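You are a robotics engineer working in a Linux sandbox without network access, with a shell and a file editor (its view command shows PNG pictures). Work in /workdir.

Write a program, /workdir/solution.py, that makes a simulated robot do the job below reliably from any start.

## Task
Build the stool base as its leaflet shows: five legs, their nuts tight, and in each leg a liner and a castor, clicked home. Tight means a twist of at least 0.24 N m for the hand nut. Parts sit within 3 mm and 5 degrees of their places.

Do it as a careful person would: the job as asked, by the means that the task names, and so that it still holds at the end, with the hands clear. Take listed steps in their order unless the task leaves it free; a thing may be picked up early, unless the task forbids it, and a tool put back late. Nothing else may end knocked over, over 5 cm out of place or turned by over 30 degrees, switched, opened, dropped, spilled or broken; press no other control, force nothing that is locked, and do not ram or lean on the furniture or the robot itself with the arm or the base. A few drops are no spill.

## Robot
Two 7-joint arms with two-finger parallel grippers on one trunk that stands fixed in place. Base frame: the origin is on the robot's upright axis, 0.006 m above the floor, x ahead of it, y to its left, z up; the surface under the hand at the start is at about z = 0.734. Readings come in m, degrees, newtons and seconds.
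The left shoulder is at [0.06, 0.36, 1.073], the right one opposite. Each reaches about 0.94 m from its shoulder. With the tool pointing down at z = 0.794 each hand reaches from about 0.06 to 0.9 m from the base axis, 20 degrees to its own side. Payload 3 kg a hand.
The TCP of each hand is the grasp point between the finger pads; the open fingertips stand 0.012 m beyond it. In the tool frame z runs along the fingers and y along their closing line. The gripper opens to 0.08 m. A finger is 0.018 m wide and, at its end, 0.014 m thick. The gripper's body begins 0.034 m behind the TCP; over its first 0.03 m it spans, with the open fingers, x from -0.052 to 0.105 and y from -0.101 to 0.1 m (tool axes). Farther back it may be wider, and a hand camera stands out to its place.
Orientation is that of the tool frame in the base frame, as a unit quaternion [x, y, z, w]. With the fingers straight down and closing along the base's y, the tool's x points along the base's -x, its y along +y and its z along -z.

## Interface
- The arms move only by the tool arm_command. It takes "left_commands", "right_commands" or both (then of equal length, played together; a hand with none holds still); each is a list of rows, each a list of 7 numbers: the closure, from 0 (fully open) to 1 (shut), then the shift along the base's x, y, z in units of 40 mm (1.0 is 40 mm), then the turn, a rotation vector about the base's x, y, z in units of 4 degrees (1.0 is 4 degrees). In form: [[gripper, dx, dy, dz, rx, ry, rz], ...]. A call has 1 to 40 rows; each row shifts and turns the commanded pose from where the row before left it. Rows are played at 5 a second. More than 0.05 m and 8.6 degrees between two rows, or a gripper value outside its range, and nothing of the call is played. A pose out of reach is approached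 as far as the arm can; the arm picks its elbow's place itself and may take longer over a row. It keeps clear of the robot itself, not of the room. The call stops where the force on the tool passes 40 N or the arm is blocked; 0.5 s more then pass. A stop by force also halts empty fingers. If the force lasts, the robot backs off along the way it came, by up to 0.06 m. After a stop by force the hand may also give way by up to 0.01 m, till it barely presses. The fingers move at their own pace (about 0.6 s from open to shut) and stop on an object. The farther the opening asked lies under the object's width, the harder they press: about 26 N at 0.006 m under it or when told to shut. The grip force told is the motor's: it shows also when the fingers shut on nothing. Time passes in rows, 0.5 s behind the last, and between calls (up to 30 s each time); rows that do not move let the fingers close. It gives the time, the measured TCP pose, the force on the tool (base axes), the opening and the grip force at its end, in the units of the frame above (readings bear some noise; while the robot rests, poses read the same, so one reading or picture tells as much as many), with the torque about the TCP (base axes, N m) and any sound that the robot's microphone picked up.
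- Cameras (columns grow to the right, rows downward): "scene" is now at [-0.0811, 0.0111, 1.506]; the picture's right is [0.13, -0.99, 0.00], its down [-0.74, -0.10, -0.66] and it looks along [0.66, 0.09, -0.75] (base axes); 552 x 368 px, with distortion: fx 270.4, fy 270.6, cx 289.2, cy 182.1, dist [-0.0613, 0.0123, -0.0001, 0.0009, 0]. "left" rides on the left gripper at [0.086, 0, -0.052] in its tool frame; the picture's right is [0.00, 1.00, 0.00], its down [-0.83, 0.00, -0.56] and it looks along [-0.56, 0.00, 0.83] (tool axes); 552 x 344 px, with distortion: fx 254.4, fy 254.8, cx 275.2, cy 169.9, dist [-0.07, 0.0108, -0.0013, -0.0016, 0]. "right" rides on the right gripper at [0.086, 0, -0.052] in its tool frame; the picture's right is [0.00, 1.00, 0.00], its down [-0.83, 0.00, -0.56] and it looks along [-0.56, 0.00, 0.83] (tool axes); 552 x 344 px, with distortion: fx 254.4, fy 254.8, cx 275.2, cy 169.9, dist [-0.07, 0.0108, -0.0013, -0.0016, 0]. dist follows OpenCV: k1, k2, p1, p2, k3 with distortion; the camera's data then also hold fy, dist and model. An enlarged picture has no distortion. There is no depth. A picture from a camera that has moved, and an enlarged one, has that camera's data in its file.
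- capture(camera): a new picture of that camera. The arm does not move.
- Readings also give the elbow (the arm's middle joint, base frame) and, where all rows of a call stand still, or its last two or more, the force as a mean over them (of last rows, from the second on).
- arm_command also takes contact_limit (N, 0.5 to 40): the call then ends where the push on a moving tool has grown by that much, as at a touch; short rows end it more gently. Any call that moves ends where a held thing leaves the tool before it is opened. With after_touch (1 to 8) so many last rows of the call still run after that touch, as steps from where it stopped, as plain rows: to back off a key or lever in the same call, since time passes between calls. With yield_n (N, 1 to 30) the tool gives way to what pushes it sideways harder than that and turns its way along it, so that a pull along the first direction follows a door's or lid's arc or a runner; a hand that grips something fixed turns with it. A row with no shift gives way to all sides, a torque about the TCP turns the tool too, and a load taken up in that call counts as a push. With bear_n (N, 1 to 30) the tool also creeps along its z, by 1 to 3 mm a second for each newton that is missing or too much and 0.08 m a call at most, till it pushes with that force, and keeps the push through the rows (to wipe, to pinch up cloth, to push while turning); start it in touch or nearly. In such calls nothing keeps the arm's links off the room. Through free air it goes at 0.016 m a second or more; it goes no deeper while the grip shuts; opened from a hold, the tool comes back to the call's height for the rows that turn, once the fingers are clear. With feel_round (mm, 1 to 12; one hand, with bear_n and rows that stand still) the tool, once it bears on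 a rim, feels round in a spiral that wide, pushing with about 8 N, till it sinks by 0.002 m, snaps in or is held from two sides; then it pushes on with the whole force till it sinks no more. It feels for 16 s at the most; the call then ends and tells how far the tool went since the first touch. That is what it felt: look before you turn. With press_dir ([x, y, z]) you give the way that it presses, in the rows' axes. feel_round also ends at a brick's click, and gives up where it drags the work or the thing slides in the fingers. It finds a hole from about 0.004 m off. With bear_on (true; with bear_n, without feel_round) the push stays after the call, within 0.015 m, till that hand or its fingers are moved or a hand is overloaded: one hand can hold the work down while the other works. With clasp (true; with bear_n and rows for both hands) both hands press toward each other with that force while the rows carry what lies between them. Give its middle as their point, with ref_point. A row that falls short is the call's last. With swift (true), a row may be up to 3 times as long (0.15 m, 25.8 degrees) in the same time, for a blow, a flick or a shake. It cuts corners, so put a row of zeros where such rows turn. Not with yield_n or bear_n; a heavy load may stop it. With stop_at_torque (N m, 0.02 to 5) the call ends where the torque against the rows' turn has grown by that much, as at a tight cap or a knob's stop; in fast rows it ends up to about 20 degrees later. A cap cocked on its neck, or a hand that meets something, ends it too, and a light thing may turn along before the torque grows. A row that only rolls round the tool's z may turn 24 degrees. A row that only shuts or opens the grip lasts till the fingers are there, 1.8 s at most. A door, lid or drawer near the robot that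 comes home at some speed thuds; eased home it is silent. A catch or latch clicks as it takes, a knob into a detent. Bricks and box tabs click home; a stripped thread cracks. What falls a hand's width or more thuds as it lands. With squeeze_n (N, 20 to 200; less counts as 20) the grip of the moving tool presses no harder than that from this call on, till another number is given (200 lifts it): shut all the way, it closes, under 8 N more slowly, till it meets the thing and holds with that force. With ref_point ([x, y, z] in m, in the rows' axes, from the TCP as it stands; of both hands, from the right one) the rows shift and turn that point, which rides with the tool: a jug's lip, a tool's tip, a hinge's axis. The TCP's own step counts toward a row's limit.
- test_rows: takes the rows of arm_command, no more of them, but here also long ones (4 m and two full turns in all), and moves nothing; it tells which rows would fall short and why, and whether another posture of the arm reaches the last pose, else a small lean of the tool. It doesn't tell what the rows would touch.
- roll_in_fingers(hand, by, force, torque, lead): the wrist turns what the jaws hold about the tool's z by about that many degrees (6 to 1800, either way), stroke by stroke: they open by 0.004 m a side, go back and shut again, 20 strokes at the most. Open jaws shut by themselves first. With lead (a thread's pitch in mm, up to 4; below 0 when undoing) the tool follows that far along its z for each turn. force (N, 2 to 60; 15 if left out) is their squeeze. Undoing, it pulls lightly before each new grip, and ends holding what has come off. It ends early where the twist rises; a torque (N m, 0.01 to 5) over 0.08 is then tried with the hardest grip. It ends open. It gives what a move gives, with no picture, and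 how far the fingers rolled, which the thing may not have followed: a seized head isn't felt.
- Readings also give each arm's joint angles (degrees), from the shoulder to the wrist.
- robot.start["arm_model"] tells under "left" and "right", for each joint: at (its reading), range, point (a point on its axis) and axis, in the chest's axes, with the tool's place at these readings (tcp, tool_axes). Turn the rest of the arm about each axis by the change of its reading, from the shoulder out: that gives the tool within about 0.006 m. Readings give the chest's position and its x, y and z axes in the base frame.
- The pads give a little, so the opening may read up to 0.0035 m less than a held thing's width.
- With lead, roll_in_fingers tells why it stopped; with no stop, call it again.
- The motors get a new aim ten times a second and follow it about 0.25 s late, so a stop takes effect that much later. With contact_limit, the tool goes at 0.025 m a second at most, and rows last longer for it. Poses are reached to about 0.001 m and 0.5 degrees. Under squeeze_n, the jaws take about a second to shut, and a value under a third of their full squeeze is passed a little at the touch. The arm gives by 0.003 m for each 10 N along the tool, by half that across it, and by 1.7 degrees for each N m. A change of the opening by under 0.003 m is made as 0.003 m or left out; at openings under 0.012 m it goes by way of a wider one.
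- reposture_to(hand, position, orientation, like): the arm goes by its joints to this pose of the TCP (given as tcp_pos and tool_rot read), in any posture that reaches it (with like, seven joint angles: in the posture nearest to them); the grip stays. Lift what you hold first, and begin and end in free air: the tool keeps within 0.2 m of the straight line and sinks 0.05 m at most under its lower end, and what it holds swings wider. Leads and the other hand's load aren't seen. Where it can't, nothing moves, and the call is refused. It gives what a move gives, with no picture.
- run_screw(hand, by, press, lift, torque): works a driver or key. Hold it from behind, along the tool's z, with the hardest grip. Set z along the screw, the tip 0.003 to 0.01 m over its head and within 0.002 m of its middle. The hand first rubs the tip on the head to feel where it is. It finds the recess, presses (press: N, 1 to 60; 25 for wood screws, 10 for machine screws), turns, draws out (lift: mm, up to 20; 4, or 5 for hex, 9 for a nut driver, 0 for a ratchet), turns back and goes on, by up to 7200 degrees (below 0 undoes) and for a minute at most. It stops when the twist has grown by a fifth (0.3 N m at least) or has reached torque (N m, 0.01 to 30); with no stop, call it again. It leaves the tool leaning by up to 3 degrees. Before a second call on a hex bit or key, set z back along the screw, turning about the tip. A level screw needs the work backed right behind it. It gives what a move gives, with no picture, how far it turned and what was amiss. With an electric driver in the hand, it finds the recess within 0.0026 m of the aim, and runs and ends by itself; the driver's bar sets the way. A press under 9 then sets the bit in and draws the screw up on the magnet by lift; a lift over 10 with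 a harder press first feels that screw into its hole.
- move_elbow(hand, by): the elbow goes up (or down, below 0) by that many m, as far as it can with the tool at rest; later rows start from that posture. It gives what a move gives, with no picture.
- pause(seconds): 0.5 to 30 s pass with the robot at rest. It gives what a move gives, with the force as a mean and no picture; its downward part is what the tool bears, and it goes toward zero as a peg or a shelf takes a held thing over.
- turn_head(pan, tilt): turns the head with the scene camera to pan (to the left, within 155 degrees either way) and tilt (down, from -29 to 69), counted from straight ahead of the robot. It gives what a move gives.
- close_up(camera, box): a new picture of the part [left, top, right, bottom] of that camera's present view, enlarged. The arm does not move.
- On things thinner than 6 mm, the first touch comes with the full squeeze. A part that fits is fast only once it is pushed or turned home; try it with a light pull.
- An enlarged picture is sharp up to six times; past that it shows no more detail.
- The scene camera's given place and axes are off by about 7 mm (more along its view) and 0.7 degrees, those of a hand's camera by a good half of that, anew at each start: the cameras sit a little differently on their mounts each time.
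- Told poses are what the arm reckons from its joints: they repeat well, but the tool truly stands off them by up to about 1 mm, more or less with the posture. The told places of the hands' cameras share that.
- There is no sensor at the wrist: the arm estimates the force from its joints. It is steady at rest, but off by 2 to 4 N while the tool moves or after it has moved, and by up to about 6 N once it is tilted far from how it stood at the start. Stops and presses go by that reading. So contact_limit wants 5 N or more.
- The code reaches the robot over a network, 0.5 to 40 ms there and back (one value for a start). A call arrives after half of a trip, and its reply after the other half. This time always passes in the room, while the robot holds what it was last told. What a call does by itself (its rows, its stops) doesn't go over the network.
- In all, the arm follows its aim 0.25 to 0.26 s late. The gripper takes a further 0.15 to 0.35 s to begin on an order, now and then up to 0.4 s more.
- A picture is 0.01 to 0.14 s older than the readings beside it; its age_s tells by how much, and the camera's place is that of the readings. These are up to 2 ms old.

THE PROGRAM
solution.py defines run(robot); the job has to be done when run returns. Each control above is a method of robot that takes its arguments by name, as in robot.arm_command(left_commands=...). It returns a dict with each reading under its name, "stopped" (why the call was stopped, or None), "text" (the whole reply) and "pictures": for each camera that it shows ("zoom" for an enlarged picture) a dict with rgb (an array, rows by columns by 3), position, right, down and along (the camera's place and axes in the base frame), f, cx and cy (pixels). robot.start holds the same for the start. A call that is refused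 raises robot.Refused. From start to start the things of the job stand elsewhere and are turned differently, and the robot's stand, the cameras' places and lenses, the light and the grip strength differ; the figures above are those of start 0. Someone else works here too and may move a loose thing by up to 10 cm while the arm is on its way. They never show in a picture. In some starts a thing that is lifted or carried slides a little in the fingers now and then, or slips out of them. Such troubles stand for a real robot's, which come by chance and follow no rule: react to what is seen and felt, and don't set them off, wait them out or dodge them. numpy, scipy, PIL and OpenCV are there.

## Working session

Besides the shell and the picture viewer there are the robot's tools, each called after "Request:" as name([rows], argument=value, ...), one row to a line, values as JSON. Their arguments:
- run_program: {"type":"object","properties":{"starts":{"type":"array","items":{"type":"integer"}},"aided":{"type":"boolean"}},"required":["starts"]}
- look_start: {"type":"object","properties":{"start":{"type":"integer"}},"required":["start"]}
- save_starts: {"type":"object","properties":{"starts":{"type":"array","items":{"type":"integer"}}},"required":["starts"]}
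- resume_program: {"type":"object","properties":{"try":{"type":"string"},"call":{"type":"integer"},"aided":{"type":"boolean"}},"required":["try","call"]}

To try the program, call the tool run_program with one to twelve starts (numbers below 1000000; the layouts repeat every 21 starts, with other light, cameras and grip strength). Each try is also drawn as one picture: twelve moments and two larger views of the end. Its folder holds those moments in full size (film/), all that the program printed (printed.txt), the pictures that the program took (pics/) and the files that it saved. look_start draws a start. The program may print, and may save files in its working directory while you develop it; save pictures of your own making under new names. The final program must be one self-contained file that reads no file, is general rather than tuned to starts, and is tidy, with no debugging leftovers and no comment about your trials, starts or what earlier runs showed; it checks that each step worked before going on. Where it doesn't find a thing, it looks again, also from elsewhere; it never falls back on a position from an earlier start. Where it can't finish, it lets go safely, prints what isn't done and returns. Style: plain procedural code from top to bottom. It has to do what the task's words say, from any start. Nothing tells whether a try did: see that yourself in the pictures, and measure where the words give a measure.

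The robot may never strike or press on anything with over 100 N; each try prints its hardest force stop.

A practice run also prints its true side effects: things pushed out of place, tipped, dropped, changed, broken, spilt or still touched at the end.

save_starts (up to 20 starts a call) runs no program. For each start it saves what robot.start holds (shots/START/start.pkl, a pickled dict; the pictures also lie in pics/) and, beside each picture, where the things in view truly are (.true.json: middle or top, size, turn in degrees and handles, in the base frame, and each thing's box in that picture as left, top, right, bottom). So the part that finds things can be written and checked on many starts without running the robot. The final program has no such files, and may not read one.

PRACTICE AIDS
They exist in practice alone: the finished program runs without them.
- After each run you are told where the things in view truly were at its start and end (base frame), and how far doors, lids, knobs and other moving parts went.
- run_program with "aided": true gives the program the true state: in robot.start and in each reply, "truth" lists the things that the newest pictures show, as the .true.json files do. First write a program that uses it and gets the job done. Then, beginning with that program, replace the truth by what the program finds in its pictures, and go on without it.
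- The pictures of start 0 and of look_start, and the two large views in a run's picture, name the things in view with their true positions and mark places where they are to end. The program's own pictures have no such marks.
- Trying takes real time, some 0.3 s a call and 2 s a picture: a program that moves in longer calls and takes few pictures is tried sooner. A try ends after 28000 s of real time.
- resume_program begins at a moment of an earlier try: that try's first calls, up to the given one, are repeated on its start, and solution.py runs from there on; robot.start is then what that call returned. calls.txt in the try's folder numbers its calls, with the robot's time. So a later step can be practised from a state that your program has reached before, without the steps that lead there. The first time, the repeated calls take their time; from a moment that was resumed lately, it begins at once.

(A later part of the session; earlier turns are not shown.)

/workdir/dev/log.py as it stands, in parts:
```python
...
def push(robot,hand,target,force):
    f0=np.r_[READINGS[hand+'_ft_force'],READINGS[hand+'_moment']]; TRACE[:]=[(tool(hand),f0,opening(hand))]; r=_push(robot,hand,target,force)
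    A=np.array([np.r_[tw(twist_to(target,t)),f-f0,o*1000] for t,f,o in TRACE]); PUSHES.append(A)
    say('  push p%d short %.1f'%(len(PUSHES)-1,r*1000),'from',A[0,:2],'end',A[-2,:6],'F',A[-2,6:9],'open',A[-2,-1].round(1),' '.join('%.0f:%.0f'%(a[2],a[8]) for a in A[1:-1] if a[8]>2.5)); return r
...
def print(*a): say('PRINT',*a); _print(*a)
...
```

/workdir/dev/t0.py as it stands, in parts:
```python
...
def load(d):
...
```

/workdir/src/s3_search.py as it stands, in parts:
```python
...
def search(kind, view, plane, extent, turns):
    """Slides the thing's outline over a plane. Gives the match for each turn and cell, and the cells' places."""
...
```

View /workdir/runs/020_start64/film.png

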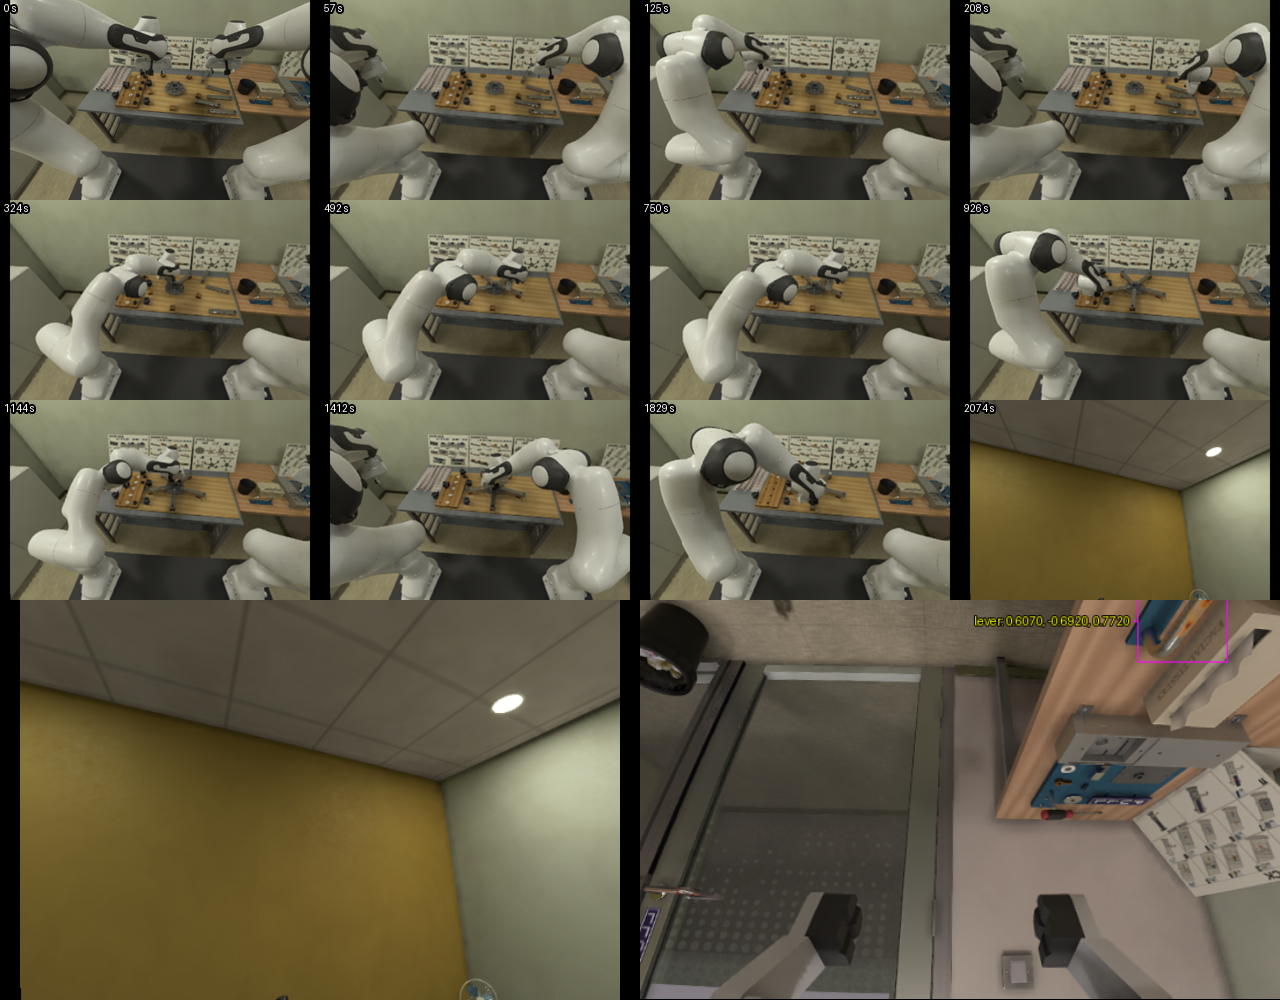

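```bash
cd /workdir/dev; cat > t.py <<'EOF'
import pickle,numpy as np
np.set_printoptions(precision=1,suppress=True,linewidth=200)
P=pickle.load(open('../runs/020_start64/push.pkl','rb'))
for i in (1,4,5,3):
    print(i); print(P[i][:-1,[2,0,1,6,7,8]].T)
EOF
python3 t.py; for s in 63 66 67 68 69 71 72 73 74; do echo $s; ./o 020_start$s "push|DONE" 150 | sed '/DONE leg 0/q' | grep push | awk '{$1="";$2="";$3="";print}' | sed 's/open [0-9.]*//' ; done | grep -vE "short [0-2]\.[0-9] .*\] +([0-3]:[0-9]+ ?)+$"
```

```text
1
[[39.3 36.4 34.8 34.2 28.9 26.3 23.3 21.  19.5 17.1 17.  15.2 15.2]
 [-0.1 -0.  -0.3 -0.1 -0.6 -1.  -0.8 -0.8 -0.4 -0.5 -0.3 -1.  -0.8]
 [ 0.2  0.2 -0.2 -0.1 -0.6 -0.6 -0.6 -0.7 -0.6 -0.2 -0.4 -0.1 -0.5]
 [ 0.  -0.6  0.7  1.7  0.4  0.6  0.2  0.8  1.6  1.4  0.4  1.   0.3]
 [ 0.   0.1 -2.5 -2.7 -1.6 -2.9 -2.1 -1.4  0.8 -1.4  0.  -0.5  0.3]
 [ 0.  -0.4  2.9  2.5  0.  -0.8 -0.3  0.   2.7  3.6  3.4  2.6  7.3]]
4
[[38.6 37.4 33.2 30.5 27.9 24.9 22.6 21.  19.2 17.2 16.1 14.8 14.7]
 [-1.1 -0.4 -0.5 -0.8 -0.7 -0.6 -0.7 -0.7 -0.7 -0.6 -0.6 -0.5 -0.5]
 [-0.  -0.1 -0.4 -0.4 -0.6 -0.4 -0.8 -1.  -1.1 -1.5 -1.6 -1.7 -1.8]
 [ 0.   0.1  0.5 -1.1 -0.5  0.3 -0.3 -1.4  0.2  1.7  0.1  1.1  0.8]
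 [ 0.   0.4 -0.2 -1.7 -4.  -1.3 -3.3 -2.4 -2.7 -2.1 -3.1 -2.4 -2.2]
 [ 0.   1.4 -0.9 -0.7 -0.4 -0.6  1.9  3.   3.5  2.5  3.2  3.8  6.1]]
5
[[38.8 36.4 33.7 30.6 27.5 24.6 22.1 20.1 17.7 16.  15.6 13.7 13.7]
 [-0.2 -0.1 -0.   0.2  0.4  0.5  0.3 -0.  -0.7 -0.6 -0.8 -0.8 -0.4]
 [-0.  -0.  -0.  -0.2 -0.3 -0.2 -0.3 -0.7 -0.8 -1.  -1.  -0.9 -1.1]
 [ 0.   1.   0.9  0.8  0.1  1.1  0.7  0.6  0.9 -1.1 -1.7 -1.3 -1.4]
 [ 0.   0.1  0.8 -0.8  0.8  0.1 -0.2  0.2 -0.8 -1.8 -2.5 -2.  -2.5]
 [ 0.  -0.1 -1.9 -0.6 -0.7 -1.1  1.2  2.8  0.3  3.   2.5  2.9  7.9]]
3
[[39.2 36.5 33.5 30.5 27.2 24.4 21.2 18.1 15.1 13.2  9.2  6.6  4.5  2.1  1.4  1.4]
 [ 0.2 -0.4 -0.1 -0.  -0.2 -0.1 -0.  -0.2 -0.1 -0.1  0.1 -0.1 -0.7 -0.7 -0.1 -0.1]
 [ 0.9  0.2  0.7  0.9  0.4  0.5  0.8  0.8  0.5  0.6  0.1  0.4  0.3  0.5  0.4  0.4]
 [ 0.  -0.9  0.4  0.1  0.7 -0.6 -0.5 -0.9  0.2 -0.3 -0.2  0.6 -0.5 -0.3 -0.1  1.8]
 [ 0.   0.3 -0.4 -0.2  0.6 -0.1 -0.1 -0.5 -0.2  0.1 -0.8  0.1  0.4  0.4 -0.1  0. ]
 [ 0.  -0.4 -0.2 -0.4 -0.9  0.   0.2  0.2 -0.5 -0.1  0.2  1.7  1.2  1.5  5.9  6.1]]
63
   short 35.7 from [-0.2 0] end [-0.8 0.1 35.7 -0.4 0.3 0.1] F [-0.5 1.1 6.6]  36:3 36:5 36:7
   short 22.7 from [-0.2 0.1] end [0.7 0.4 22.7 -0.2 0.2 -0.1] F [1.5 -0.1 7.1]  23:5 23:5 23:7
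   short 35.2 from [0.5 0.7] end [0.9 0.9 35.2 0.1 0.1 0] F [5.8 1.8 6.9]  36:4 36:5 36:6 35:7
   short 24.6 from [0 -0.1] end [-0.3 0 24.6 0 0.1 0] F [-0.4 0.1 6.8]  36:6 36:5 35:6 33:5 33:5 32:5 29:5 29:4 27:5 27:5 26:5 25:7
   short 1.2 from [0.1 -0.2] end [-1.2 1.1 1.2 -0.1 -0.3 -0.2] F [0.3 0.4 7.7]  23:3 23:6 23:6 22:6 2:3 1:5 1:8
   short 19.3 from [-0.4 0.2] end [-0.9 1.7 19.3 -0.3 0.2 0] F [-0.7 0.1 7]  23:4 23:5 22:5 22:5 20:6 19:7
   short 21.0 from [0 -0.2] end [-0.4 0.6 21 0.1 -0.6 -0.2] F [-2.6 -2.1 6.7]  21:7
66
   short 21.2 from [-0.5 0.2] end [0.2 0.2 21.2 -0.4 0 0] F [0.3 0.2 6.5]  22:4 21:6
   short -0.6 from [0.2 -0.1] end [-0.2 -0.1 -0.6 -0.1 -0.5 0] F [0 -1.1 6.7]  -0:5 -1:7
   short 18.8 from [0.8 -0.2] end [-0.7 0.4 18.8 -0.4 -0.1 0.2] F [0.8 2.4 6.6]  36:5 34:3 20:6 20:6 19:7
67
   short 22.7 from [-0.8 -0.3] end [-0.2 0.3 22.7 -0.4 -0.1 -0.2] F [-1.7 0.7 6.4]  22:5 23:6
   short 22.4 from [0.1 -0.1] end [-0.2 1.1 22.4 -0.5 -0.4 -0.5] F [-0.2 1.7 6.9]  23:3 23:5 22:7
   short 22.2 from [0.4 0.1] end [0.4 0.9 22.2 -0.5 -0.2 0.1] F [0.2 0.3 6.8]  23:6 22:7
   short 34.3 from [0.1 0.2] end [0 0.6 34.3 -0.4 0 0.3] F [1.4 1.3 6.1]  37:3 37:5 36:6 35:6 34:6
   short 22.5 from [-0.1 -0.2] end [-0.5 1.9 22.5 0.1 0.2 0.1] F [-1.6 1.1 8.4]  37:4 37:6 36:5 35:5 35:4 33:4 32:5 31:5 30:5 29:4
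   short -3.5 from [0.1 0.6] end [0.7 -0.6 -3.5 -0.2 0.1 0.3] F [0.3 -2.1 6.1]  1:5 -0:5 -1:6 -2:6 -3:6
   short 20.7 from [0.1 -0.1] end [-0.4 -0.4 20.7 0.1 -0.5 0.3] F [-0.9 -0.8 6.7]  21:4 21:5 21:7
   short 17.1 from [0 0.2] end [-0.9 0 17.1 0.1 0 0.1] F [-4.4 -0.4 6.1]  21:4 20:5 20:5 19:5 18:6 17:6
   short 21.0 from [-0.2 0] end [-0.3 0.1 21 0.2 -0.2 0] F [-2.1 0.7 6.1]  22:5 22:5 21:6
   short 2.5 from [0.4 0.2] end [-1.1 0.1 2.5 0.3 -0.3 -0.2] F [-0.2 -0.7 9.6]  35:4 3:5 3:6 3:5 3:10
68
   short 1.1 from [-0.4 -0.3] end [-0.4 -0.2 1.1 0.1 0 0.1] F [-1.4 2.2 7.6]  22:5 1:3 1:5 1:8
69
   short 11.4 from [0.1 -0.1] end [0.5 0.2 11.4 0.2 -0.4 -0.1] F [-0.7 0.2 6.7]  22:5 21:5 20:5 20:5 17:4 12:3 12:4 11:5 11:7
   short 2.2 from [0.6 0.1] end [0.1 -0.5 2.2 0.1 -0.2 0.2] F [-1 1 6.1]  4:4 3:4 2:6
   short 19.7 from [-0.2 -0.2] end [-1.2 -1 19.7 -0.1 -0.1 -0.3] F [-0.2 -2 6.3]  38:4 24:3 23:4 23:5 21:5 21:5 20:6
   short 20.3 from [0.1 0] end [-0.5 -0.3 20.3 0 -0.1 0.1] F [-0.3 -2.9 6.3]  23:3 22:6 22:6 21:6 20:6
   short -1.7 from [0.1 0.2] end [-0.1 -0.2 -1.7 0 -0.1 -0.2] F [-0.8 0 10]  -1:4 -2:4 -2:10
71
   short 1.0 from [0.4 -0.1] end [-0.6 0.1 1 -0.3 0.1 -0.1] F [-1.2 1.1 7.4]  21:4 20:4 19:4 5:5 3:5 3:5 2:5 1:4 1:7
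   short 13.7 from [0.2 0.4] end [-1.5 2 13.7 0.5 0 0.1] F [-1.3 1.3 8.1]  36:5 20:4 19:4 18:4 17:6 16:5 15:5 14:6 14:8
   short 13.8 from [-0.5 0.1] end [-1.3 1.3 13.8 0.2 -0.1 0.1] F [-0.5 1.4 7.6]  34:3 22:4 21:4 20:3 18:3 17:4 16:4 14:4 14:5 14:8
   short 1.5 from [-0.5 0.6] end [-1.3 1.7 1.5 -0.4 -0.2 0] F [0.8 1.6 6.4]  21:5 19:5 5:5 4:5 3:5 2:4 2:5 2:6
72
   short 14.4 from [0 0] end [0.6 1.5 14.4 -0.1 -0.1 -0.1] F [0.4 0.4 7]  36:3 22:4 21:4 21:6 21:6 19:5 18:5 17:4 17:5 16:5 14:7
   short 1.9 from [0.1 0] end [0 -0.3 1.9 -0.4 -0.3 0.1] F [1.8 1.2 6.9]  5:3 3:3 2:6 2:7
   short 1.4 from [-0.3 -0.1] end [-1 -1.1 1.4 -0.2 0.2 0] F [0.9 -0.6 7.2]  35:4 4:3 3:4 2:4 1:7
73
   short 21.8 from [-0.4 0] end [-0.1 0 21.8 0.4 0.1 0.1] F [2.9 -0.2 7.2]  36:3 22:3 22:6 22:7
   short 1.5 from [0.2 -0.1] end [-0.4 0.1 1.5 0 0.2 0.4] F [-0.2 1.3 6.2]  23:3 1:6
   short 14.0 from [-0.2 0.1] end [-0.1 -2.3 14 0 0 -0.1] F [-2.1 -2.2 6.9]  23:5 23:5 22:5 21:5 21:4 20:4 18:4 18:5 16:5 15:5 14:6
   short 2.4 from [0.3 -0.4] end [-0.2 -0.2 2.4 -0.4 0.3 -0.1] F [-1.5 1.9 6.1]  24:4 3:4 2:6
   short 19.0 from [0.2 -0.1] end [0.6 -0.3 19 0 -0.2 0] F [1.9 1 6.7]  19:3 19:5 19:7
   short -1.4 from [-0.2 0.3] end [-0.4 -0.1 -1.4 0.3 -0.4 -0.1] F [2.6 -1.9 6.7]  -1:3 -1:4 -1:7
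74
   short 1.3 from [-0.1 0.3] end [0.1 -0.2 1.3 -0.2 -0.1 -0.4] F [-0.8 0.8 6.7]  36:3 34:3 30:3 28:3 26:3 12:3 1:3 1:7
   short 21.3 from [-0.9 -0.3] end [-0.2 0.7 21.3 -0.4 0.4 0.1] F [-1.9 -0.2 6.9]  34:4 21:5 21:7
   short 1.0 from [0.1 0] end [-0.1 0.1 1 -0.2 0 0] F [-2.6 1.5 7.7]  20:5 20:4 19:4 5:3 4:3 3:5 2:5 1:4 1:8
   short 12.4 from [-0.2 -0.4] end [-0.8 2.3 12.4 0.2 0 0] F [-2.3 0.9 6.3]  21:5 20:5 19:5 18:5 17:5 16:4 15:4 14:5 13:6 12:6
   short 1.3 from [-0.5 -0.6] end [-1.1 0.1 1.3 0.2 -0.2 0] F [0 -0.4 8.1]  36:6 1:4 1:8
   short 1.6 from [0.1 0.1] end [0.4 0.6 1.6 0 -0.1 -0.2] F [0.8 -1.2 7.2]  22:5 2:4 2:4 2:5 2:7
   short 20.3 from [0.1 0.1] end [-0.8 -0.5 20.3 0 -0.6 -0.3] F [-0.8 -1.1 6.9]  35:4 34:5 20:5 20:7
   short 1.1 from [0.2 -0.2] end [0.1 -0.3 1.1 0.2 -0.2 0] F [-1.7 0.5 8.1]  22:3 1:8
```

```bash
cd /workdir/dev; cat sv.py; python3 sv.py 020_start64 9r 11r 115r 116r
```

```text
import sys; sys.argv[0]='x'
exec(open('p1.py').read())
ims=[]
for a in sys.argv[1:]:
    if '_' in a: L=restore(glob.glob('../runs/'+a+'*')[0]); continue
    raw=a.endswith('r'); i=int(a.rstrip('r')); at(i); held=[t for t in THINGS]; at(min(i+1,len(L)-1)); v=vw(i)
    if v['camera']!='scene':
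        nxt=tool(v['camera']); READINGS.update(v['readings']); now=tool(v['camera'])
        for t in THINGS[2:]:
            if opening(v['camera'])<.052 and READINGS[v['camera']+'_grip_force']>10 and norm(spot(t)-nxt[:3,3])<(.065 if t['kind']=='leg' else .025) and t.get('seat') is None and abs(spot(t)[2]-nxt[2,3])<.02: t['pose']=now@inv(nxt)@t['pose']
    im=draw(v,[] if raw else [t for t in THINGS if t['kind']!='jig'],sc=1,gam=.7); cv2.putText(im,a,(5,20),0,.6,(255,255,0),2); ims.append(cv2.resize(im,(552,344)))
mont(ims,3,'/tmp/a.png')
```

View /tmp/a.png

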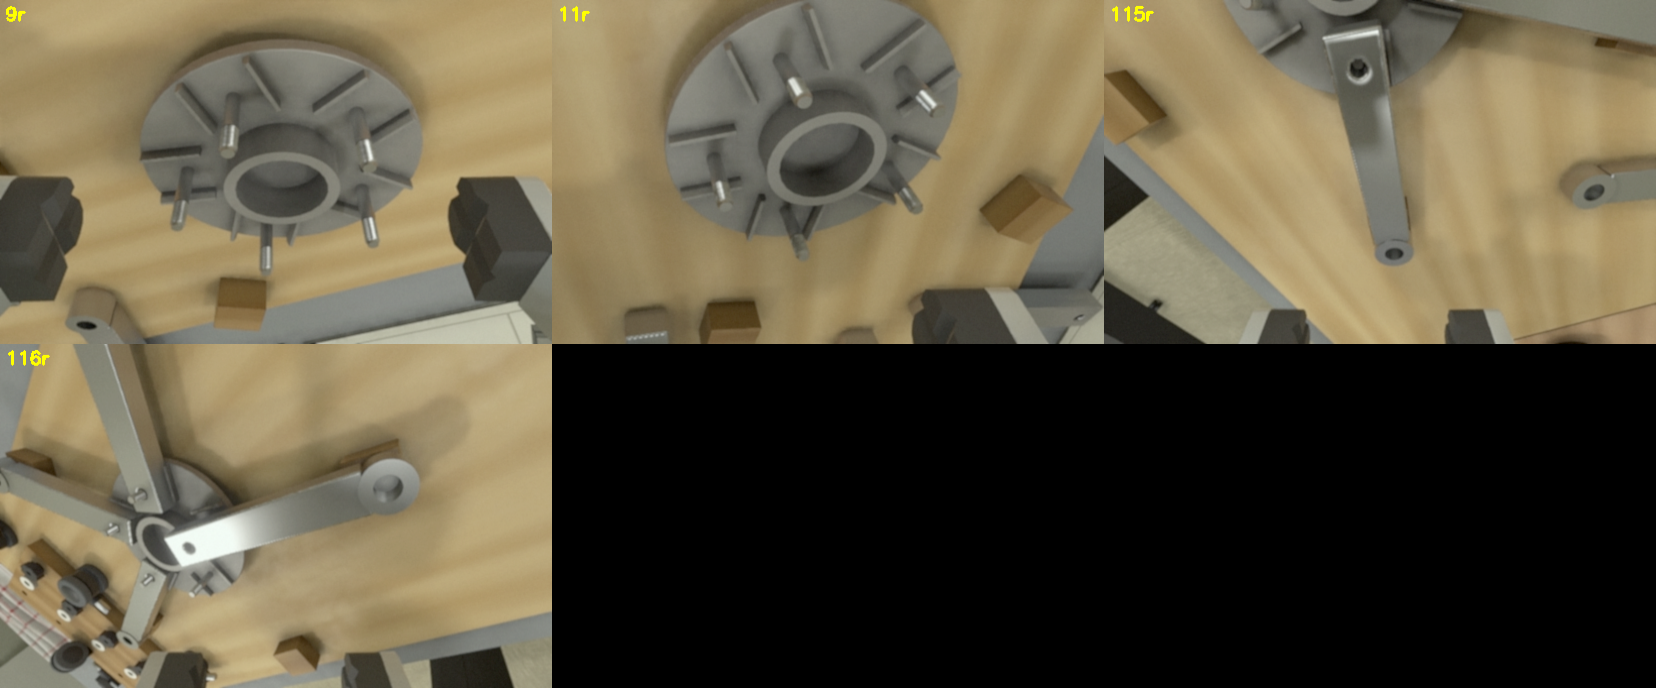

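```bash
cd /workdir/dev; echo 63; ./o 020_start63 . 170 | grep -B9 -A4 "slipped"; echo 67; ./o 020_start67 . 170 | grep -B5 -A2 "out of the left"; ./o 020_start67 "inspect.* nut|PRINT|DONE nut|PLAN nut" 170; echo 68;  ./o 020_start68 . 170 | grep -B6 -A3 "was stopped";  echo 71;  ./o 020_start71 . 170 | grep -B6 -A3 "was stopped"
```

```text
63
#295 sight v97 0.00 n0 [0 0 0 0]
#298 hold v98 0.73 n110 [-0.1 0 -0.2 -0.1 0 -0.1] open 0.0319 err [0.3 0.9 -0.2] tilt 0/0
#299 sight v99 0.00 n0 [0 0 0 0]
#324 push p6 short 1.2 from [0.1 -0.2] end [-1.2 1.1 1.2 -0.1 -0.3 -0.2] F [0.3 0.4 7.7] open 31.9 23:3 23:6 23:6 22:6 2:3 1:5 1:8
#328 confirm v100 leg True 0.63 [-0.7 -0.1 -0.1 -0.1 0.1 0.1] err [0.7 0.3 -0.1] tilt 0/0
#328 DONE leg 3 wall 601
#328 PLAN leg 4 leg [174 -351 13] right cost 1.7 grip [-29 0 4] 32 0 lean 10 cam-0.2 -> 4 lean 10 cam-0.2 1s
#332 confirm v101 leg True 0.66 [0 0.5 0.1 0.1 0.1 -0.1] err [0.3 -0.5 -0.4] tilt 0/0
#338 STOP arm_command stopped in row 3 (right hand): the held thing left the tool; the commanded pose is now the measured one
#339 PRINT leg 5: the leg has slipped out of the fingers
#350 inspect v108 leg [-37 97 33] 0.00>0.08 moved 32 seat None GONE err [-142 29.8 -4.2] tilt 23/0
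#354 inspect v110 leg [-66 -359 8] 0.72>0.24 moved 18 seat None GONE err [-1.1 2.5 -5] tilt 12/0
#359 inspect v112 leg [171 -347 13] 0.67>0.69 moved 4 seat None err [0.6 -0.8 -0.7] tilt 0/0
#359 PLAN leg 4 leg [171 -347 13] right cost 1.7 grip [-29 0 4] 32 0 lean 10 cam-0.2 -> 4 lean 10 cam-0.2 1s
67
#365 sight v119 0.47 n68 [0.3 -0.1 0 0]
#368 hold v120 0.62 n95 [0 0.3 -0.4 -0.1 -0.6 -0.1] open 0.032 err [-0.8 1.6 1.7] tilt 1/2
#369 sight v121 0.53 n132 [-0.1 -0.1 0 0.1]
#389 push p7 short 22.5 from [-0.1 -0.2] end [-0.5 1.9 22.5 0.1 0.2 0.1] F [-1.6 1.1 8.4] open 32.0 37:4 37:6 36:5 35:5 35:4 33:4 32:5 31:5 30:5 29:4 28:5 27:5 27:5 26:5 
#392 hold v122 0.66 n100 [1.7 -0.4 1.3 0.3 12.6 0.1] open 0.032 err [-0.4 0.6 0.2] tilt 12/12
#393 PRINT leg 5: a pose is out of the left arm's reach
#395 hold v123 0.67 n105 [-0.2 -0.7 0.3 -0.4 -0.7 0.4] open 0.032 err [-0.9 -0.2 0.5] tilt 1/2
#398 hold v124 0.59 n97 [-0.3 0.6 -1.1 0.7 -1.6 -0.3] open 0.032 err [-1.3 -0.5 1.1] tilt 2/2
#105 inspect v56 nut [-129 277 33] 0.60>0.71 moved 3 seat None err [-0.4 -0.4 -0.2] tilt 0/0
#109 inspect v58 nut [-53 278 33] 0.60>0.66 moved 3 seat None err [-1 0.5 -0.3] tilt 0/0
#113 inspect v60 nut [-205 277 33] 0.60>0.69 moved 2 seat None err [-0.8 -0.5 -0.6] tilt 0/0
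#117 inspect v62 nut [23 278 34] 0.58>0.58 moved 3 seat None err [75.2 5.4 0.1] tilt 0/0
#121 inspect v64 nut [-42 33 30] 0.41>0.19 moved 26 seat None GONE err [26.7 -243.5 -3.5] tilt 56/0
#137 inspect v72 nut [39 408 114] 0.61>0.27 moved 24 seat None GONE err [82.2 136.8 80.7] tilt 49/0
#141 inspect v74 nut [84 476 -15] 0.58>0.38 moved 21 seat None GONE err [122.3 207.4 -48.2] tilt 69/0
#145 inspect v76 nut [17 470 -21] 0.56>0.40 moved 20 seat None GONE err [55.3 196.9 -54.6] tilt 60/0
#393 PRINT leg 5: a pose is out of the left arm's reach
#425 inspect v134 nut [11 437 38] 0.75>0.31 moved 24 seat None GONE err [51.8 163.8 4.3] tilt 65/0
#429 inspect v136 nut [-34 -7 52] 0.37>0.27 moved 30 seat None GONE err [37.3 -282.4 18.5] tilt 79/0
#445 inspect v144 nut [-66 252 43] 0.63>0.29 moved 26 seat None GONE err [-12.7 -26 9.7] tilt 69/0
#449 inspect v146 nut [5 -64 15] 0.60>0.34 moved 19 seat None GONE err [80.5 -336.9 -18.4] tilt 51/0
#453 inspect v148 nut [-96 241 27] 0.58>0.31 moved 8 seat None GONE err [34.5 -34.4 -6.2] tilt 48/0
#457 inspect v150 nut [-15 210 33] 0.51>0.34 moved 23 seat None GONE err [41.9 -64.7 -0.7] tilt 68/0
#831 inspect v226 nut [82 447 53] 0.72>0.31 moved 52 seat None GONE err [122.1 178.3 19] tilt 89/0
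#836 inspect v228 nut [66 431 19] 0.72>0.32 moved 8 seat None GONE err [107.5 161.1 -14.5] tilt 89/0
#841 inspect v230 nut [67 431 2] 0.70>0.39 moved 3 seat None GONE err [108.1 161.3 -31.4] tilt 89/0
#845 inspect v232 nut [51 474 -15] 0.57>0.28 moved 32 seat None GONE err [88.8 203.3 -48.8] tilt 58/0
#845 PLAN nut 2 nut [-129 277 33] left cost 0.1 grip [0 0 6] 30 0 lean 0 cam-0.0 -> 2 lean 0 cam-0.0 3s
#958 inspect v241 nut [45 -33 55] 0.48>0.59 moved 1 seat 2 err [-0.5 -0.1 -1] tilt 0/0
#958 DONE nut 2 wall 1681
#958 PLAN nut 3 nut [-53 278 33] left cost 0.1 grip [0 0 6] 30 0 lean 0 cam+0.0 -> 3 lean 0 cam-0.0 2s
#1123 inspect v262 nut [45 31 55] 0.53>0.62 moved 2 seat 3 err [-0.7 0.2 -0.6] tilt 0/0
#1123 DONE nut 3 wall 2098
#1123 PLAN nut 4 nut [23 278 34] left cost 0.0 grip [0 0 6] 30 0 lean 0 cam+0.0 -> 4 lean 0 cam-0.0 1s
#1243 inspect v271 nut [-17 52 55] 0.46>0.54 moved 0 seat 4 err [-63.4 16.3 -0.5] tilt 0/0
#1243 DONE nut 4 wall 2415
#1243 PLAN nut 1 nut [-205 277 33] left cost 0.2 grip [0 0 6] 30 0 lean 0 cam-0.0 -> 1 lean 0 cam+0.0 1s
#1348 inspect v280 nut [-17 -53 55] 0.46>0.48 moved 0 seat 1 err [-0.7 0 -0.5] tilt 0/0
#1348 DONE nut 1 wall 2696
#1372 inspect v294 nut [73 431 2] 0.74>0.37 moved 5 seat None GONE err [0.7 400.8 -53.1] tilt 89/0
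#1376 inspect v296 nut [102 431 1] 0.72>0.36 moved 7 seat None GONE err [29.3 402.6 -54] tilt 89/0
#1381 inspect v298 nut [130 -121 7] 0.54>0.25 moved 20 seat None GONE err [90.7 -81.7 -48.7] tilt 62/0
#1381 PRINT nut 1: no way was found to bring a nut there
#1392 inspect v306 nut [-84 25 90] 0.00>0.38 moved 48 seat None GONE err [-73.1 73.1 34.6] tilt 56/0
#1408 inspect v314 nut [-30 -100 6] 0.66>0.35 moved 20 seat None GONE err [-9.8 -48.5 -49.5] tilt 53/0
#1412 inspect v316 nut [-34 -110 -1] 0.65>0.21 moved 30 seat None GONE err [-13.9 -58.6 -56.4] tilt 45/0
#1416 inspect v318 nut [-44 164 61] 0.64>0.28 moved 12 seat None GONE err [-98.1 126.2 5.9] tilt 50/0
#1420 inspect v320 nut [-23 381 77] 0.56>0.24 moved 21 seat None GONE err [-91.7 343.8 21.5] tilt 79/0
#1420 PRINT nut 1: no way was found to bring a nut there
#1431 inspect v328 nut [-88 25 91] 0.00>0.41 moved 50 seat None GONE err [-76.7 72.9 35.1] tilt 56/0
#1447 inspect v336 nut [-23 -108 17] 0.61>0.29 moved 12 seat None GONE err [-3.1 -55.5 -38.9] tilt 53/0
#1451 inspect v338 nut [-33 160 72] 0.60>0.41 moved 29 seat None GONE err [-86.8 123.4 16.7] tilt 63/0
#1451 PRINT nut 1: no way was found to bring a nut there
#1462 inspect v346 nut [-84 26 90] 0.00>0.36 moved 48 seat None GONE err [-73.2 73.7 34.6] tilt 56/0
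#1466 inspect v348 nut [51 474 -15] 0.56>0.33 moved 31 seat None GONE err [-25.1 441.9 -70.5] tilt 57/0
#1482 inspect v356 nut [-36 -120 5] 0.69>0.31 moved 12 seat None GONE err [-15.1 -68.5 -50] tilt 53/0
#1486 inspect v358 nut [-33 401 72] 0.59>0.27 moved 19 seat None GONE err [-103.9 363.2 16.5] tilt 73/0
#1490 inspect v360 nut [-4 57 29] 0.58>0.51 moved 5 seat None err [-51.4 22 -26.2] tilt 61/0
#1490 PRINT nut 1: no way was found to bring a nut there
#1501 inspect v368 nut [3 57 41] 0.51>0.25 moved 14 seat None GONE err [-43.7 22.6 -15] tilt 52/0
#1517 inspect v376 nut [-30 -105 9] 0.64>0.39 moved 4 seat None GONE err [-9.9 -53 -46.9] tilt 65/0
#1521 inspect v378 nut [-8 53 21] 0.61>0.39 moved 14 seat None GONE err [-55 17.8 -34.5] tilt 58/0
#1525 inspect v380 nut [14 406 89] 0.59>0.28 moved 38 seat None GONE err [-57.2 371.2 33.7] tilt 79/0
#1529 inspect v382 nut [-20 159 58] 0.59>0.50 moved 26 seat None err [-73.6 123.4 3] tilt 63/0
#1529 PLAN nut 0 nut [-20 159 58] left cost 2.9 grip [-2 -1 8] 30 0 lean 21 cam-0.3 slant -13 -> 0 lean 45 cam+0.7 0s
#1532 PRINT nut 1: the nut is not where it was
#1543 inspect v391 nut [-22 156 58] 0.50>0.30 moved 4 seat None GONE err [-75.4 120.3 2.2] tilt 71/0
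#1547 inspect v393 nut [89 475 -16] 0.56>0.36 moved 24 seat None GONE err [12.7 445.7 -71.6] tilt 67/0
#1563 inspect v401 nut [-22 -95 15] 0.63>0.35 moved 18 seat None GONE err [-2.4 -43 -40.3] tilt 82/0
#1567 inspect v403 nut [-46 148 54] 0.58>0.31 moved 8 seat None GONE err [-99 110.1 -1.7] tilt 50/0
#1573 inspect v405 nut [42 -495 -12] 0.56>0.30 moved 22 seat None GONE err [88.2 -437.1 -67.3] tilt 58/0
#1577 inspect v407 nut [26 56 26] 0.55>0.37 moved 18 seat None GONE err [-21.5 23.2 -29.1] tilt 36/0
#1577 PRINT nut 1: no way was found to bring a nut there
#1577 UNDONE nut 0 wall 3007
#1588 inspect v415 nut [-87 25 90] 0.00>0.40 moved 49 seat None GONE err [-75.5 72.8 34.1] tilt 56/0
#1604 inspect v423 nut [-15 -131 18] 0.65>0.25 moved 19 seat None GONE err [7.1 -78.5 -37.8] tilt 82/0
#1608 inspect v425 nut [-36 -117 -1] 0.54>0.21 moved 10 seat None GONE err [-15.1 -65.8 -56.9] tilt 48/0
#1612 inspect v427 nut [-30 144 24] 0.50>0.41 moved 27 seat None GONE err [-82.6 107.8 -31.7] tilt 64/0
#1892 inspect v467 nut [53 477 -11] 0.56>0.34 moved 28 seat None GONE err [-23.4 445 -66.2] tilt 60/0
#1896 inspect v469 nut [269 -140 46] 0.49>0.39 moved 46 seat None GONE err [230.8 -91.4 -10] tilt 87/0
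#1913 inspect v477 nut [65 -512 -26] 0.76>0.36 moved 22 seat None GONE err [112.9 -452.5 -81.3] tilt 82/0
#1919 inspect v479 nut [77 -490 3] 0.75>0.30 moved 17 seat None GONE err [122.8 -430.2 -52.9] tilt 85/0
#1924 inspect v481 nut [27 397 83] 0.59>0.24 moved 10 seat None GONE err [-43.5 363.6 28] tilt 78/0
#1928 inspect v483 nut [89 477 -8] 0.56>0.31 moved 22 seat None GONE err [13.1 447.7 -63.8] tilt 85/0
#2087 PRINT Not done: nut 1, liner 1, castor 1
68
#201 push p1 short 1.4 from [-0.1 -0.5] end [0 -0.6 1.4 -0.1 -0.2 -0.1] F [-1.1 0.9 6.7] open 32.0 1:6 1:7
#205 confirm v77 leg True 0.61 [-0.6 -0.2 -0.8 -0.5 0.7 0.3] err [0.3 1 -1.2] tilt 1/0
#205 DONE leg 3 wall 380
#205 PLAN leg 4 castor [-10 163 23] left cost 4.0 grip [0 -16 0] 50 0 lean 0 cam+0.0 -> None lean 0 cam-0.0 9s
#208 confirm v78 castor True 0.66 [0 0.2 -0.1 0 0 0.1] err [207.7 -89.2 -0.6] tilt 90/90
#215 STOP reposture_to stopped (left hand): the held thing left the tool; the commanded pose is now the measured one
#215 PRINT leg 5: the left arm was stopped on its way
#227 inspect v85 castor [-82 84 25] 0.45>0.54 moved 6 seat None err [122.1 -152.8 11.2] tilt 135/90
#227 PLAN leg 4 castor [-82 84 25] left cost 7.0 grip [0 16 0] 50 0 lean 30 cam-0.5 -> None lean 60 cam+0.9 5s
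#230 confirm v87 castor True 0.59 [0 -0.5 0 0 0 -0.2] err [122.1 -153.2 11.2] tilt 135/90
71
#393 confirm v105 leg True 0.52 [0 0.2 0.2 0 0 0.3] err [-0.1 0.2 0.5] tilt 0/0
#393 DONE leg 1 wall 699
#393 PLAN leg 0 leg [133 -331 12] right cost 0.8 grip [-2 0 5] 32 0 lean 20 cam+0.3 -> 0 lean 20 cam+0.3 1s
#397 confirm v106 leg True 0.66 [1 0.1 0.3 -0.1 0 -0.4] err [-0.2 -0.4 0.4] tilt 0/0
#405 STOP reposture_to stopped (right hand): the held thing left the tool; the commanded pose is now the measured one
#405 TEXT heard: thud
#405 PRINT leg 1: the right arm was stopped on its way
#417 inspect v113 leg [110 -270 12] 0.68>0.57 moved 3 seat None err [0 0.8 0.1] tilt 0/0
#417 PLAN leg 0 leg [110 -270 12] right cost 0.2 grip [0 0 3] 32 0 lean 0 cam-0.0 -> 0 lean 0 cam+0.0 1s
#420 confirm v115 leg True 0.69 [1.2 -0.4 0.2 -0.1 -0.1 -0.2] err [1.2 0.4 0.3] tilt 0/0
```

```bash
cd /workdir/dev; echo 68; ./o 020_start68 . 190 | grep -B7 -A26 "nut is caught" | grep -v roll | cut -c1-190; echo 69;  ./o 020_start69 . 200 | grep -A22 -m1 "PLAN liner 4"; ./o 020_start69 STOP 120 | sed 's/^#[0-9]* //' | sort | uniq -c | sort -rn | head -5
```

```text
68
#811 inspect v153 nut [-17 -54 54] 0.43>0.34 moved 1 seat 1 GONE err [-62.2 -15 -1.3] tilt 0/0
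#811 PLAN nut 1 nut [99 278 33] left cost 0.7 grip [1 1 7] 30 0 lean 10 cam-0.2 -> 1 lean 10 cam-0.2 1s
#815 confirm v155 nut True 0.68 [-0.2 0 0 0 0 0] err [77 240.5 -22] tilt 0/0
#824 STOP arm_command stopped in row 7 (left hand): the held thing left the tool; the commanded pose is now the measured one
#835 push p10 short 14.9 from [0 0.1] end [0.3 -0.2 14.9 0 -0.2 0.1] F [1 0.9 6.1] open 0.0 15:4 15:5 15:6
#839 confirm v156 nut False 0.11 [0 0.5 0 0 0 0.6] err [77.1 240.5 -6.8] tilt 0/0
#843 inspect v157 nut [99 278 33] 0.72>0.68 moved 15 seat None err [77.1 240.7 -22.2] tilt 0/0
#843 PRINT nut 2: the nut is caught
#854 inspect v165 nut [-17 -53 55] 0.00>0.47 moved 7 seat 1 err [-62.4 -13.8 -0.6] tilt 0/0
#857 confirm v167 nut True 0.61 [-1 -0.8 0.2 0 0 0.3] err [-63.4 -14.6 -0.4] tilt 0/0
#874 inspect v168 nut [-17 -54 54] 0.47>0.35 moved 3 seat 1 GONE err [-63.5 -15.3 -1] tilt 0/0
#874 PLAN nut 1 nut [99 278 33] left cost 0.7 grip [1 1 7] 30 0 lean 10 cam+0.2 -> 1 lean 10 cam+0.2 1s
#878 confirm v170 nut True 0.71 [-0.2 -0.1 0 0 0 -0.1] err [77 240.6 -22.2] tilt 0/0
#889 hold v171 0.49 n94 [0.2 0.3 -0.2 1.1 0 -4.1] open 0.0302 err [-69.6 -10.6 87.9] tilt 0/0
#890 sight v172 0.68 n372 [0.3 -0.4 -0.3 0.1]
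#893 hold v173 0.49 n93 [-0.2 -0.2 0.2 0.1 -0.1 -1.3] open 0.0302 err [-63.5 -13.5 19.3] tilt 0/0
#894 sight v174 0.66 n648 [0.1 0.1 0 0.1]
#903 push p11 short 9.9 from [-0.1 -0.2] end [0.1 -0.2 9.9 0.2 0 -0.1] F [1.2 0.9 7.6] open 30.2 10:4 10:6 10:8
#906 hold v175 0.50 n94 [0.2 0.1 -0.3 -0.1 0.2 -0.4] open 0.0302 err [-69.5 -11 88.6] tilt 0/0
#907 sight v176 0.69 n394 [0.1 0.1 -0.1 0]
#910 hold v177 0.49 n94 [-0.1 0.1 -0.1 0 -0.1 0.2] open 0.0302 err [-63 -13 19.5] tilt 0/0
#911 sight v178 0.65 n664 [-0.1 0.1 0.1 0]
#920 push p12 short 10.4 from [0.2 -0.7] end [0.2 -0.7 10.4 0 -0.1 -0.2] F [0.1 -0.4 7] open 30.2 10:6 10:7
#923 hold v179 0.50 n93 [0 -0.1 -0.2 0 0 0.1] open 0.0302 err [-69.7 -10.5 87.5] tilt 0/0
#924 sight v180 0.69 n394 [-0.1 -0.3 -0.1 0]
#927 hold v181 0.49 n93 [0.3 0.2 0.1 0.1 0.1 -0.1] open 0.0302 err [-64.8 -14.4 19] tilt 0/0
#928 sight v182 0.69 n672 [0 0 0.1 0]
#936 push p13 short 10.5 from [0.1 0.1] end [0 0 10.5 0 -0.1 -0.1] F [-2.3 0.4 6.1] open 30.2 10:4 10:6
#939 hold v183 0.54 n93 [0.4 0 0.1 -0.1 0.1 0.1] open 0.0302 err [-70.8 -12.4 87.8] tilt 0/0
#940 sight v184 0.68 n349 [0.1 -0.3 0 0]
#943 hold v185 0.50 n93 [-0.2 -0.2 -0.2 0 0.1 0] open 0.0302 err [-63.6 -15.1 19.8] tilt 0/0
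#944 sight v186 0.71 n633 [0 0.1 0.1 0]
69
#1216 PLAN liner 4 liner [-128 337 29] left cost 0.1 grip [0 0 9] 26 0 lean 0 cam+0.0 -> 4 lean 0 cam-0.0 3s
#1219 confirm v214 liner True 0.86 [0 -0.2 0.1 0 0 0] err [-0.6 -0.3 -0.2] tilt 0/0
#1231 hold v215 0.60 n162 [-1.3 0.5 -0.2 -0.7 -0.5 -0.1] open 0.0251 err [-0.8 0.3 -1.3] tilt 1/0
#1232 sight v216 0.84 n137 [-1.5 0.2 0.3 0]
#1235 hold v217 0.60 n161 [0 -0.4 -0.2 0.2 0 0] open 0.0251 err [-0.6 0.7 -0.7] tilt 0/1
#1236 sight v218 0.76 n239 [0.1 -0.1 0.1 0]
#1252 push p18 short 7.6 from [0.3 0.3] end [2.1 7.1 7.6 0.2 -0.1 0.1] F [1.5 3.3 29.1] open 24.8 15:3 15:12 14:16 13:19 12:21 8:20 8:27 8:26 8:29
#1256 confirm v219 liner False 0.08 [1.1 0.7 0 0 0 0] err [-1.8 -3.5 -2.7] tilt 0/41
#1260 inspect v220 liner [-65 212 62] 0.60>0.73 moved 10 seat None err [-0.9 0.8 0] tilt 41/41
#1260 PLAN liner 4 liner [-52 336 29] left cost 0.2 grip [1 1 11] 26 0 lean 10 cam+0.2 -> 4 lean 10 cam+0.2 4s
#1263 confirm v222 liner True 0.81 [0.4 -0.3 0.1 0 0 0] err [-0.3 -0.6 0.2] tilt 0/0
#1271 hold v223 0.58 n154 [-0.1 0.5 0.4 0.2 -0.3 0] open 0.0246 err [-1.2 0.2 -0.5] tilt 0/0
#1272 sight v224 0.73 n60 [-0.2 0.3 0 0]
#1275 hold v225 0.60 n150 [0.4 -0.2 -0.8 -2.9 -4.8 -0.8] open 0.0246 err [-1.1 -0.4 0] tilt 5/5
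#1276 sight v226 0.62 n124 [0.2 -0.3 -0.1 0]
#1278 STOP arm_command stopped in row 1 (left hand): the force on the tool passed its limit at 41 N (the readings are from after the stop); the commanded pose is now the mea
#1279 push p19 short 34.8 from [2.7 -5.3] end [4.7 -5.1 34.8 -0.1 -0.7 -0.4] F [5.3 13.4 -27.9] open 23.9 
#1282 hold v227 0.59 n112 [1.9 0.1 -0.2 -2 -24.2 -1.1] open 0.0239 err [-0.2 -1.2 -0.4] tilt 24/28
#1285 hold v228 0.73 n110 [-1 -0.2 0 -1.9 -2.6 -1.6] open 0.0239 err [-0.4 -0.3 -0.3] tilt 3/6
#1286 sight v229 0.55 n60 [0.3 0.5 0 0]
#1289 hold v230 0.73 n113 [1 -0.3 0 -1.9 -1.3 -1.8] open 0.0239 err [0.3 -0.8 -0.3] tilt 2/5
#1290 sight v231 0.56 n100 [0 -0.2 0 0]
#1291 STOP arm_command stopped in row 1 (left hand): the force on the tool passed its limit at 42 N (the readings are from after the stop); the commanded pose is now the mea
      5 STOP arm_command stopped in row 1 (left hand): the force on the tool passed its limit at 42 N (the readings are fr
      3 STOP arm_command stopped in row 1 (left hand): the force on the tool passed its limit at 45 N (the readings are fr
      3 STOP arm_command stopped in row 1 (left hand): the force on the tool passed its limit at 40 N (the readings are fr
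      2 STOP arm_command stopped in row 3 (left hand): the force on the tool passed its limit at 48 N (the readings are fr
      2 STOP arm_command stopped in row 3 (left hand): the force on the tool passed its limit at 47 N (the readings are fr
```

```bash
cd /workdir/dev; cat > pp.py <<'EOF'
import pickle,numpy as np,glob,re,sys
import matplotlib; matplotlib.use('Agg'); import matplotlib.pyplot as plt
fig,ax=plt.subplots(2,3,figsize=(18,9))
for d in sorted(glob.glob('../runs/%s*'%sys.argv[1])):
    P=pickle.load(open(d+'/push.pkl','rb')); kind=None; held=False
    for l in open(d+'/out.txt'):
        m=re.search(r'PLAN \w+ \d (\w+).*-> (\w+)',l)
        if m: kind=m[1] if m[2]!='None' else None
        if ' hold ' in l: held=True
        m=re.search(r'push p(\d+)',l)
        if m:
            if held and kind in('nut','liner','castor'):
                A=P[int(m[1])][:-1]; i=('nut','liner','castor').index(kind)
                if A[0,2]<26: ax[0,i].plot(A[:,2],A[:,8],'.-',lw=.6); ax[1,i].plot(A[:,2],np.hypot(A[:,0],A[:,1]),'.-',lw=.6)
            held=False
for a in ax[0]: a.set_ylim(-3,32); a.grid()
for a in ax[1]: a.set_ylim(0,8); a.grid()
plt.tight_layout(); plt.savefig('/tmp/a.png',dpi=80)
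EOF
python3 pp.py 020 || pip list 2>/dev/null | grep -i -E "matpl|plot"
```

```text
Traceback (most recent call last):
  File "/workdir/dev/pp.py", line 2, in <module>
    import matplotlib; matplotlib.use('Agg'); import matplotlib.pyplot as plt
    ^^^^^^^^^^^^^^^^^
ModuleNotFoundError: No module named 'matplotlib'
```

View /tmp/a.png

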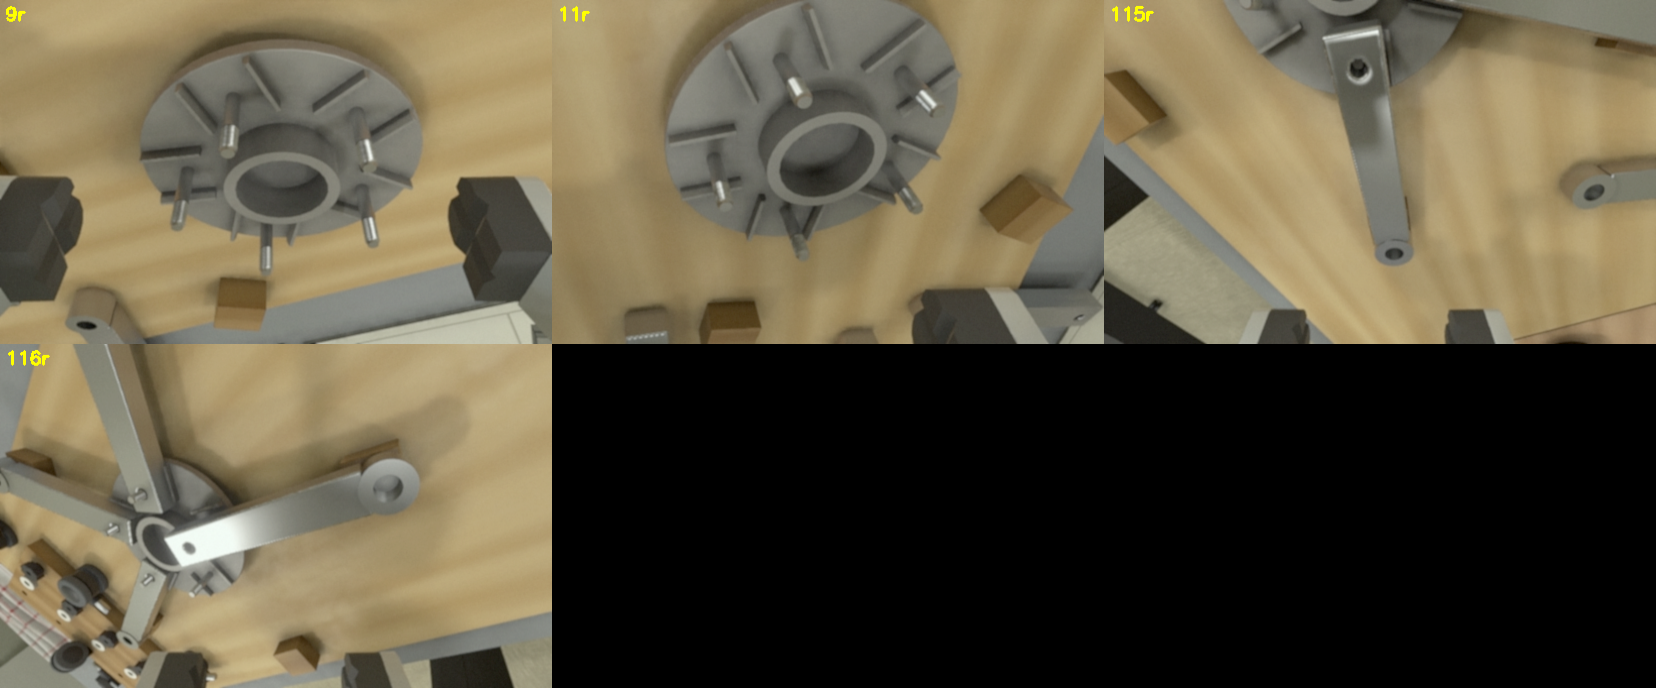

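```bash
cd /workdir/dev; cat > pp.py <<'EOF'
import pickle,numpy as np,glob,re,sys,cv2
K=('leg','nut','liner','castor'); im=np.full((520,1600,3),255,np.uint8); ZM=(40,12,20,25)
def px(i,z,f): return np.c_[i*400+20+(np.array(z)+4)/(ZM[i]+4)*370,340-np.array(f)*10].astype(np.int32)
for i in range(4):
    for f in range(0,31,10): cv2.polylines(im,[px(i,[-4,ZM[i]],[f,f])],0,(200,200,200))
    for z in range(0,ZM[i]+1,5): cv2.polylines(im,[px(i,[z,z],[-17,32])],0,(200,200,200)); cv2.putText(im,str(z),tuple(px(i,[z],[32.5])[0]),0,.4,(0,0,0))
    for r in range(0,5): cv2.polylines(im,[px(i,[-4,ZM[i]],[-17+3*r]*2)],0,(220,220,220))
for d in sorted(glob.glob('../runs/%s*'%sys.argv[1])):
    P=pickle.load(open(d+'/push.pkl','rb')); kind=None; held=False
    for l in open(d+'/out.txt'):
        m=re.search(r'PLAN \w+ \d (\w+).*-> (\w+)',l)
        if m: kind=m[1] if m[2]!='None' else None
        if ' hold ' in l: held=True
        if 'confirm' in l: held=False
        m=re.search(r'push p(\d+)',l)
        if m and held and kind:
            A=P[int(m[1])][:-1]; i=K.index(kind); c=tuple(np.random.randint(0,200,3).tolist())
            if A[0,2]<ZM[i]+1: cv2.polylines(im,[px(i,A[:,2],A[:,8]),px(i,A[:,2],-17+3*np.hypot(A[:,0],A[:,1]).clip(0,5))],0,c,1,cv2.LINE_AA)
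cv2.imwrite('/tmp/a.png',im)
EOF
python3 pp.py 020
```

```text
(no output)
```

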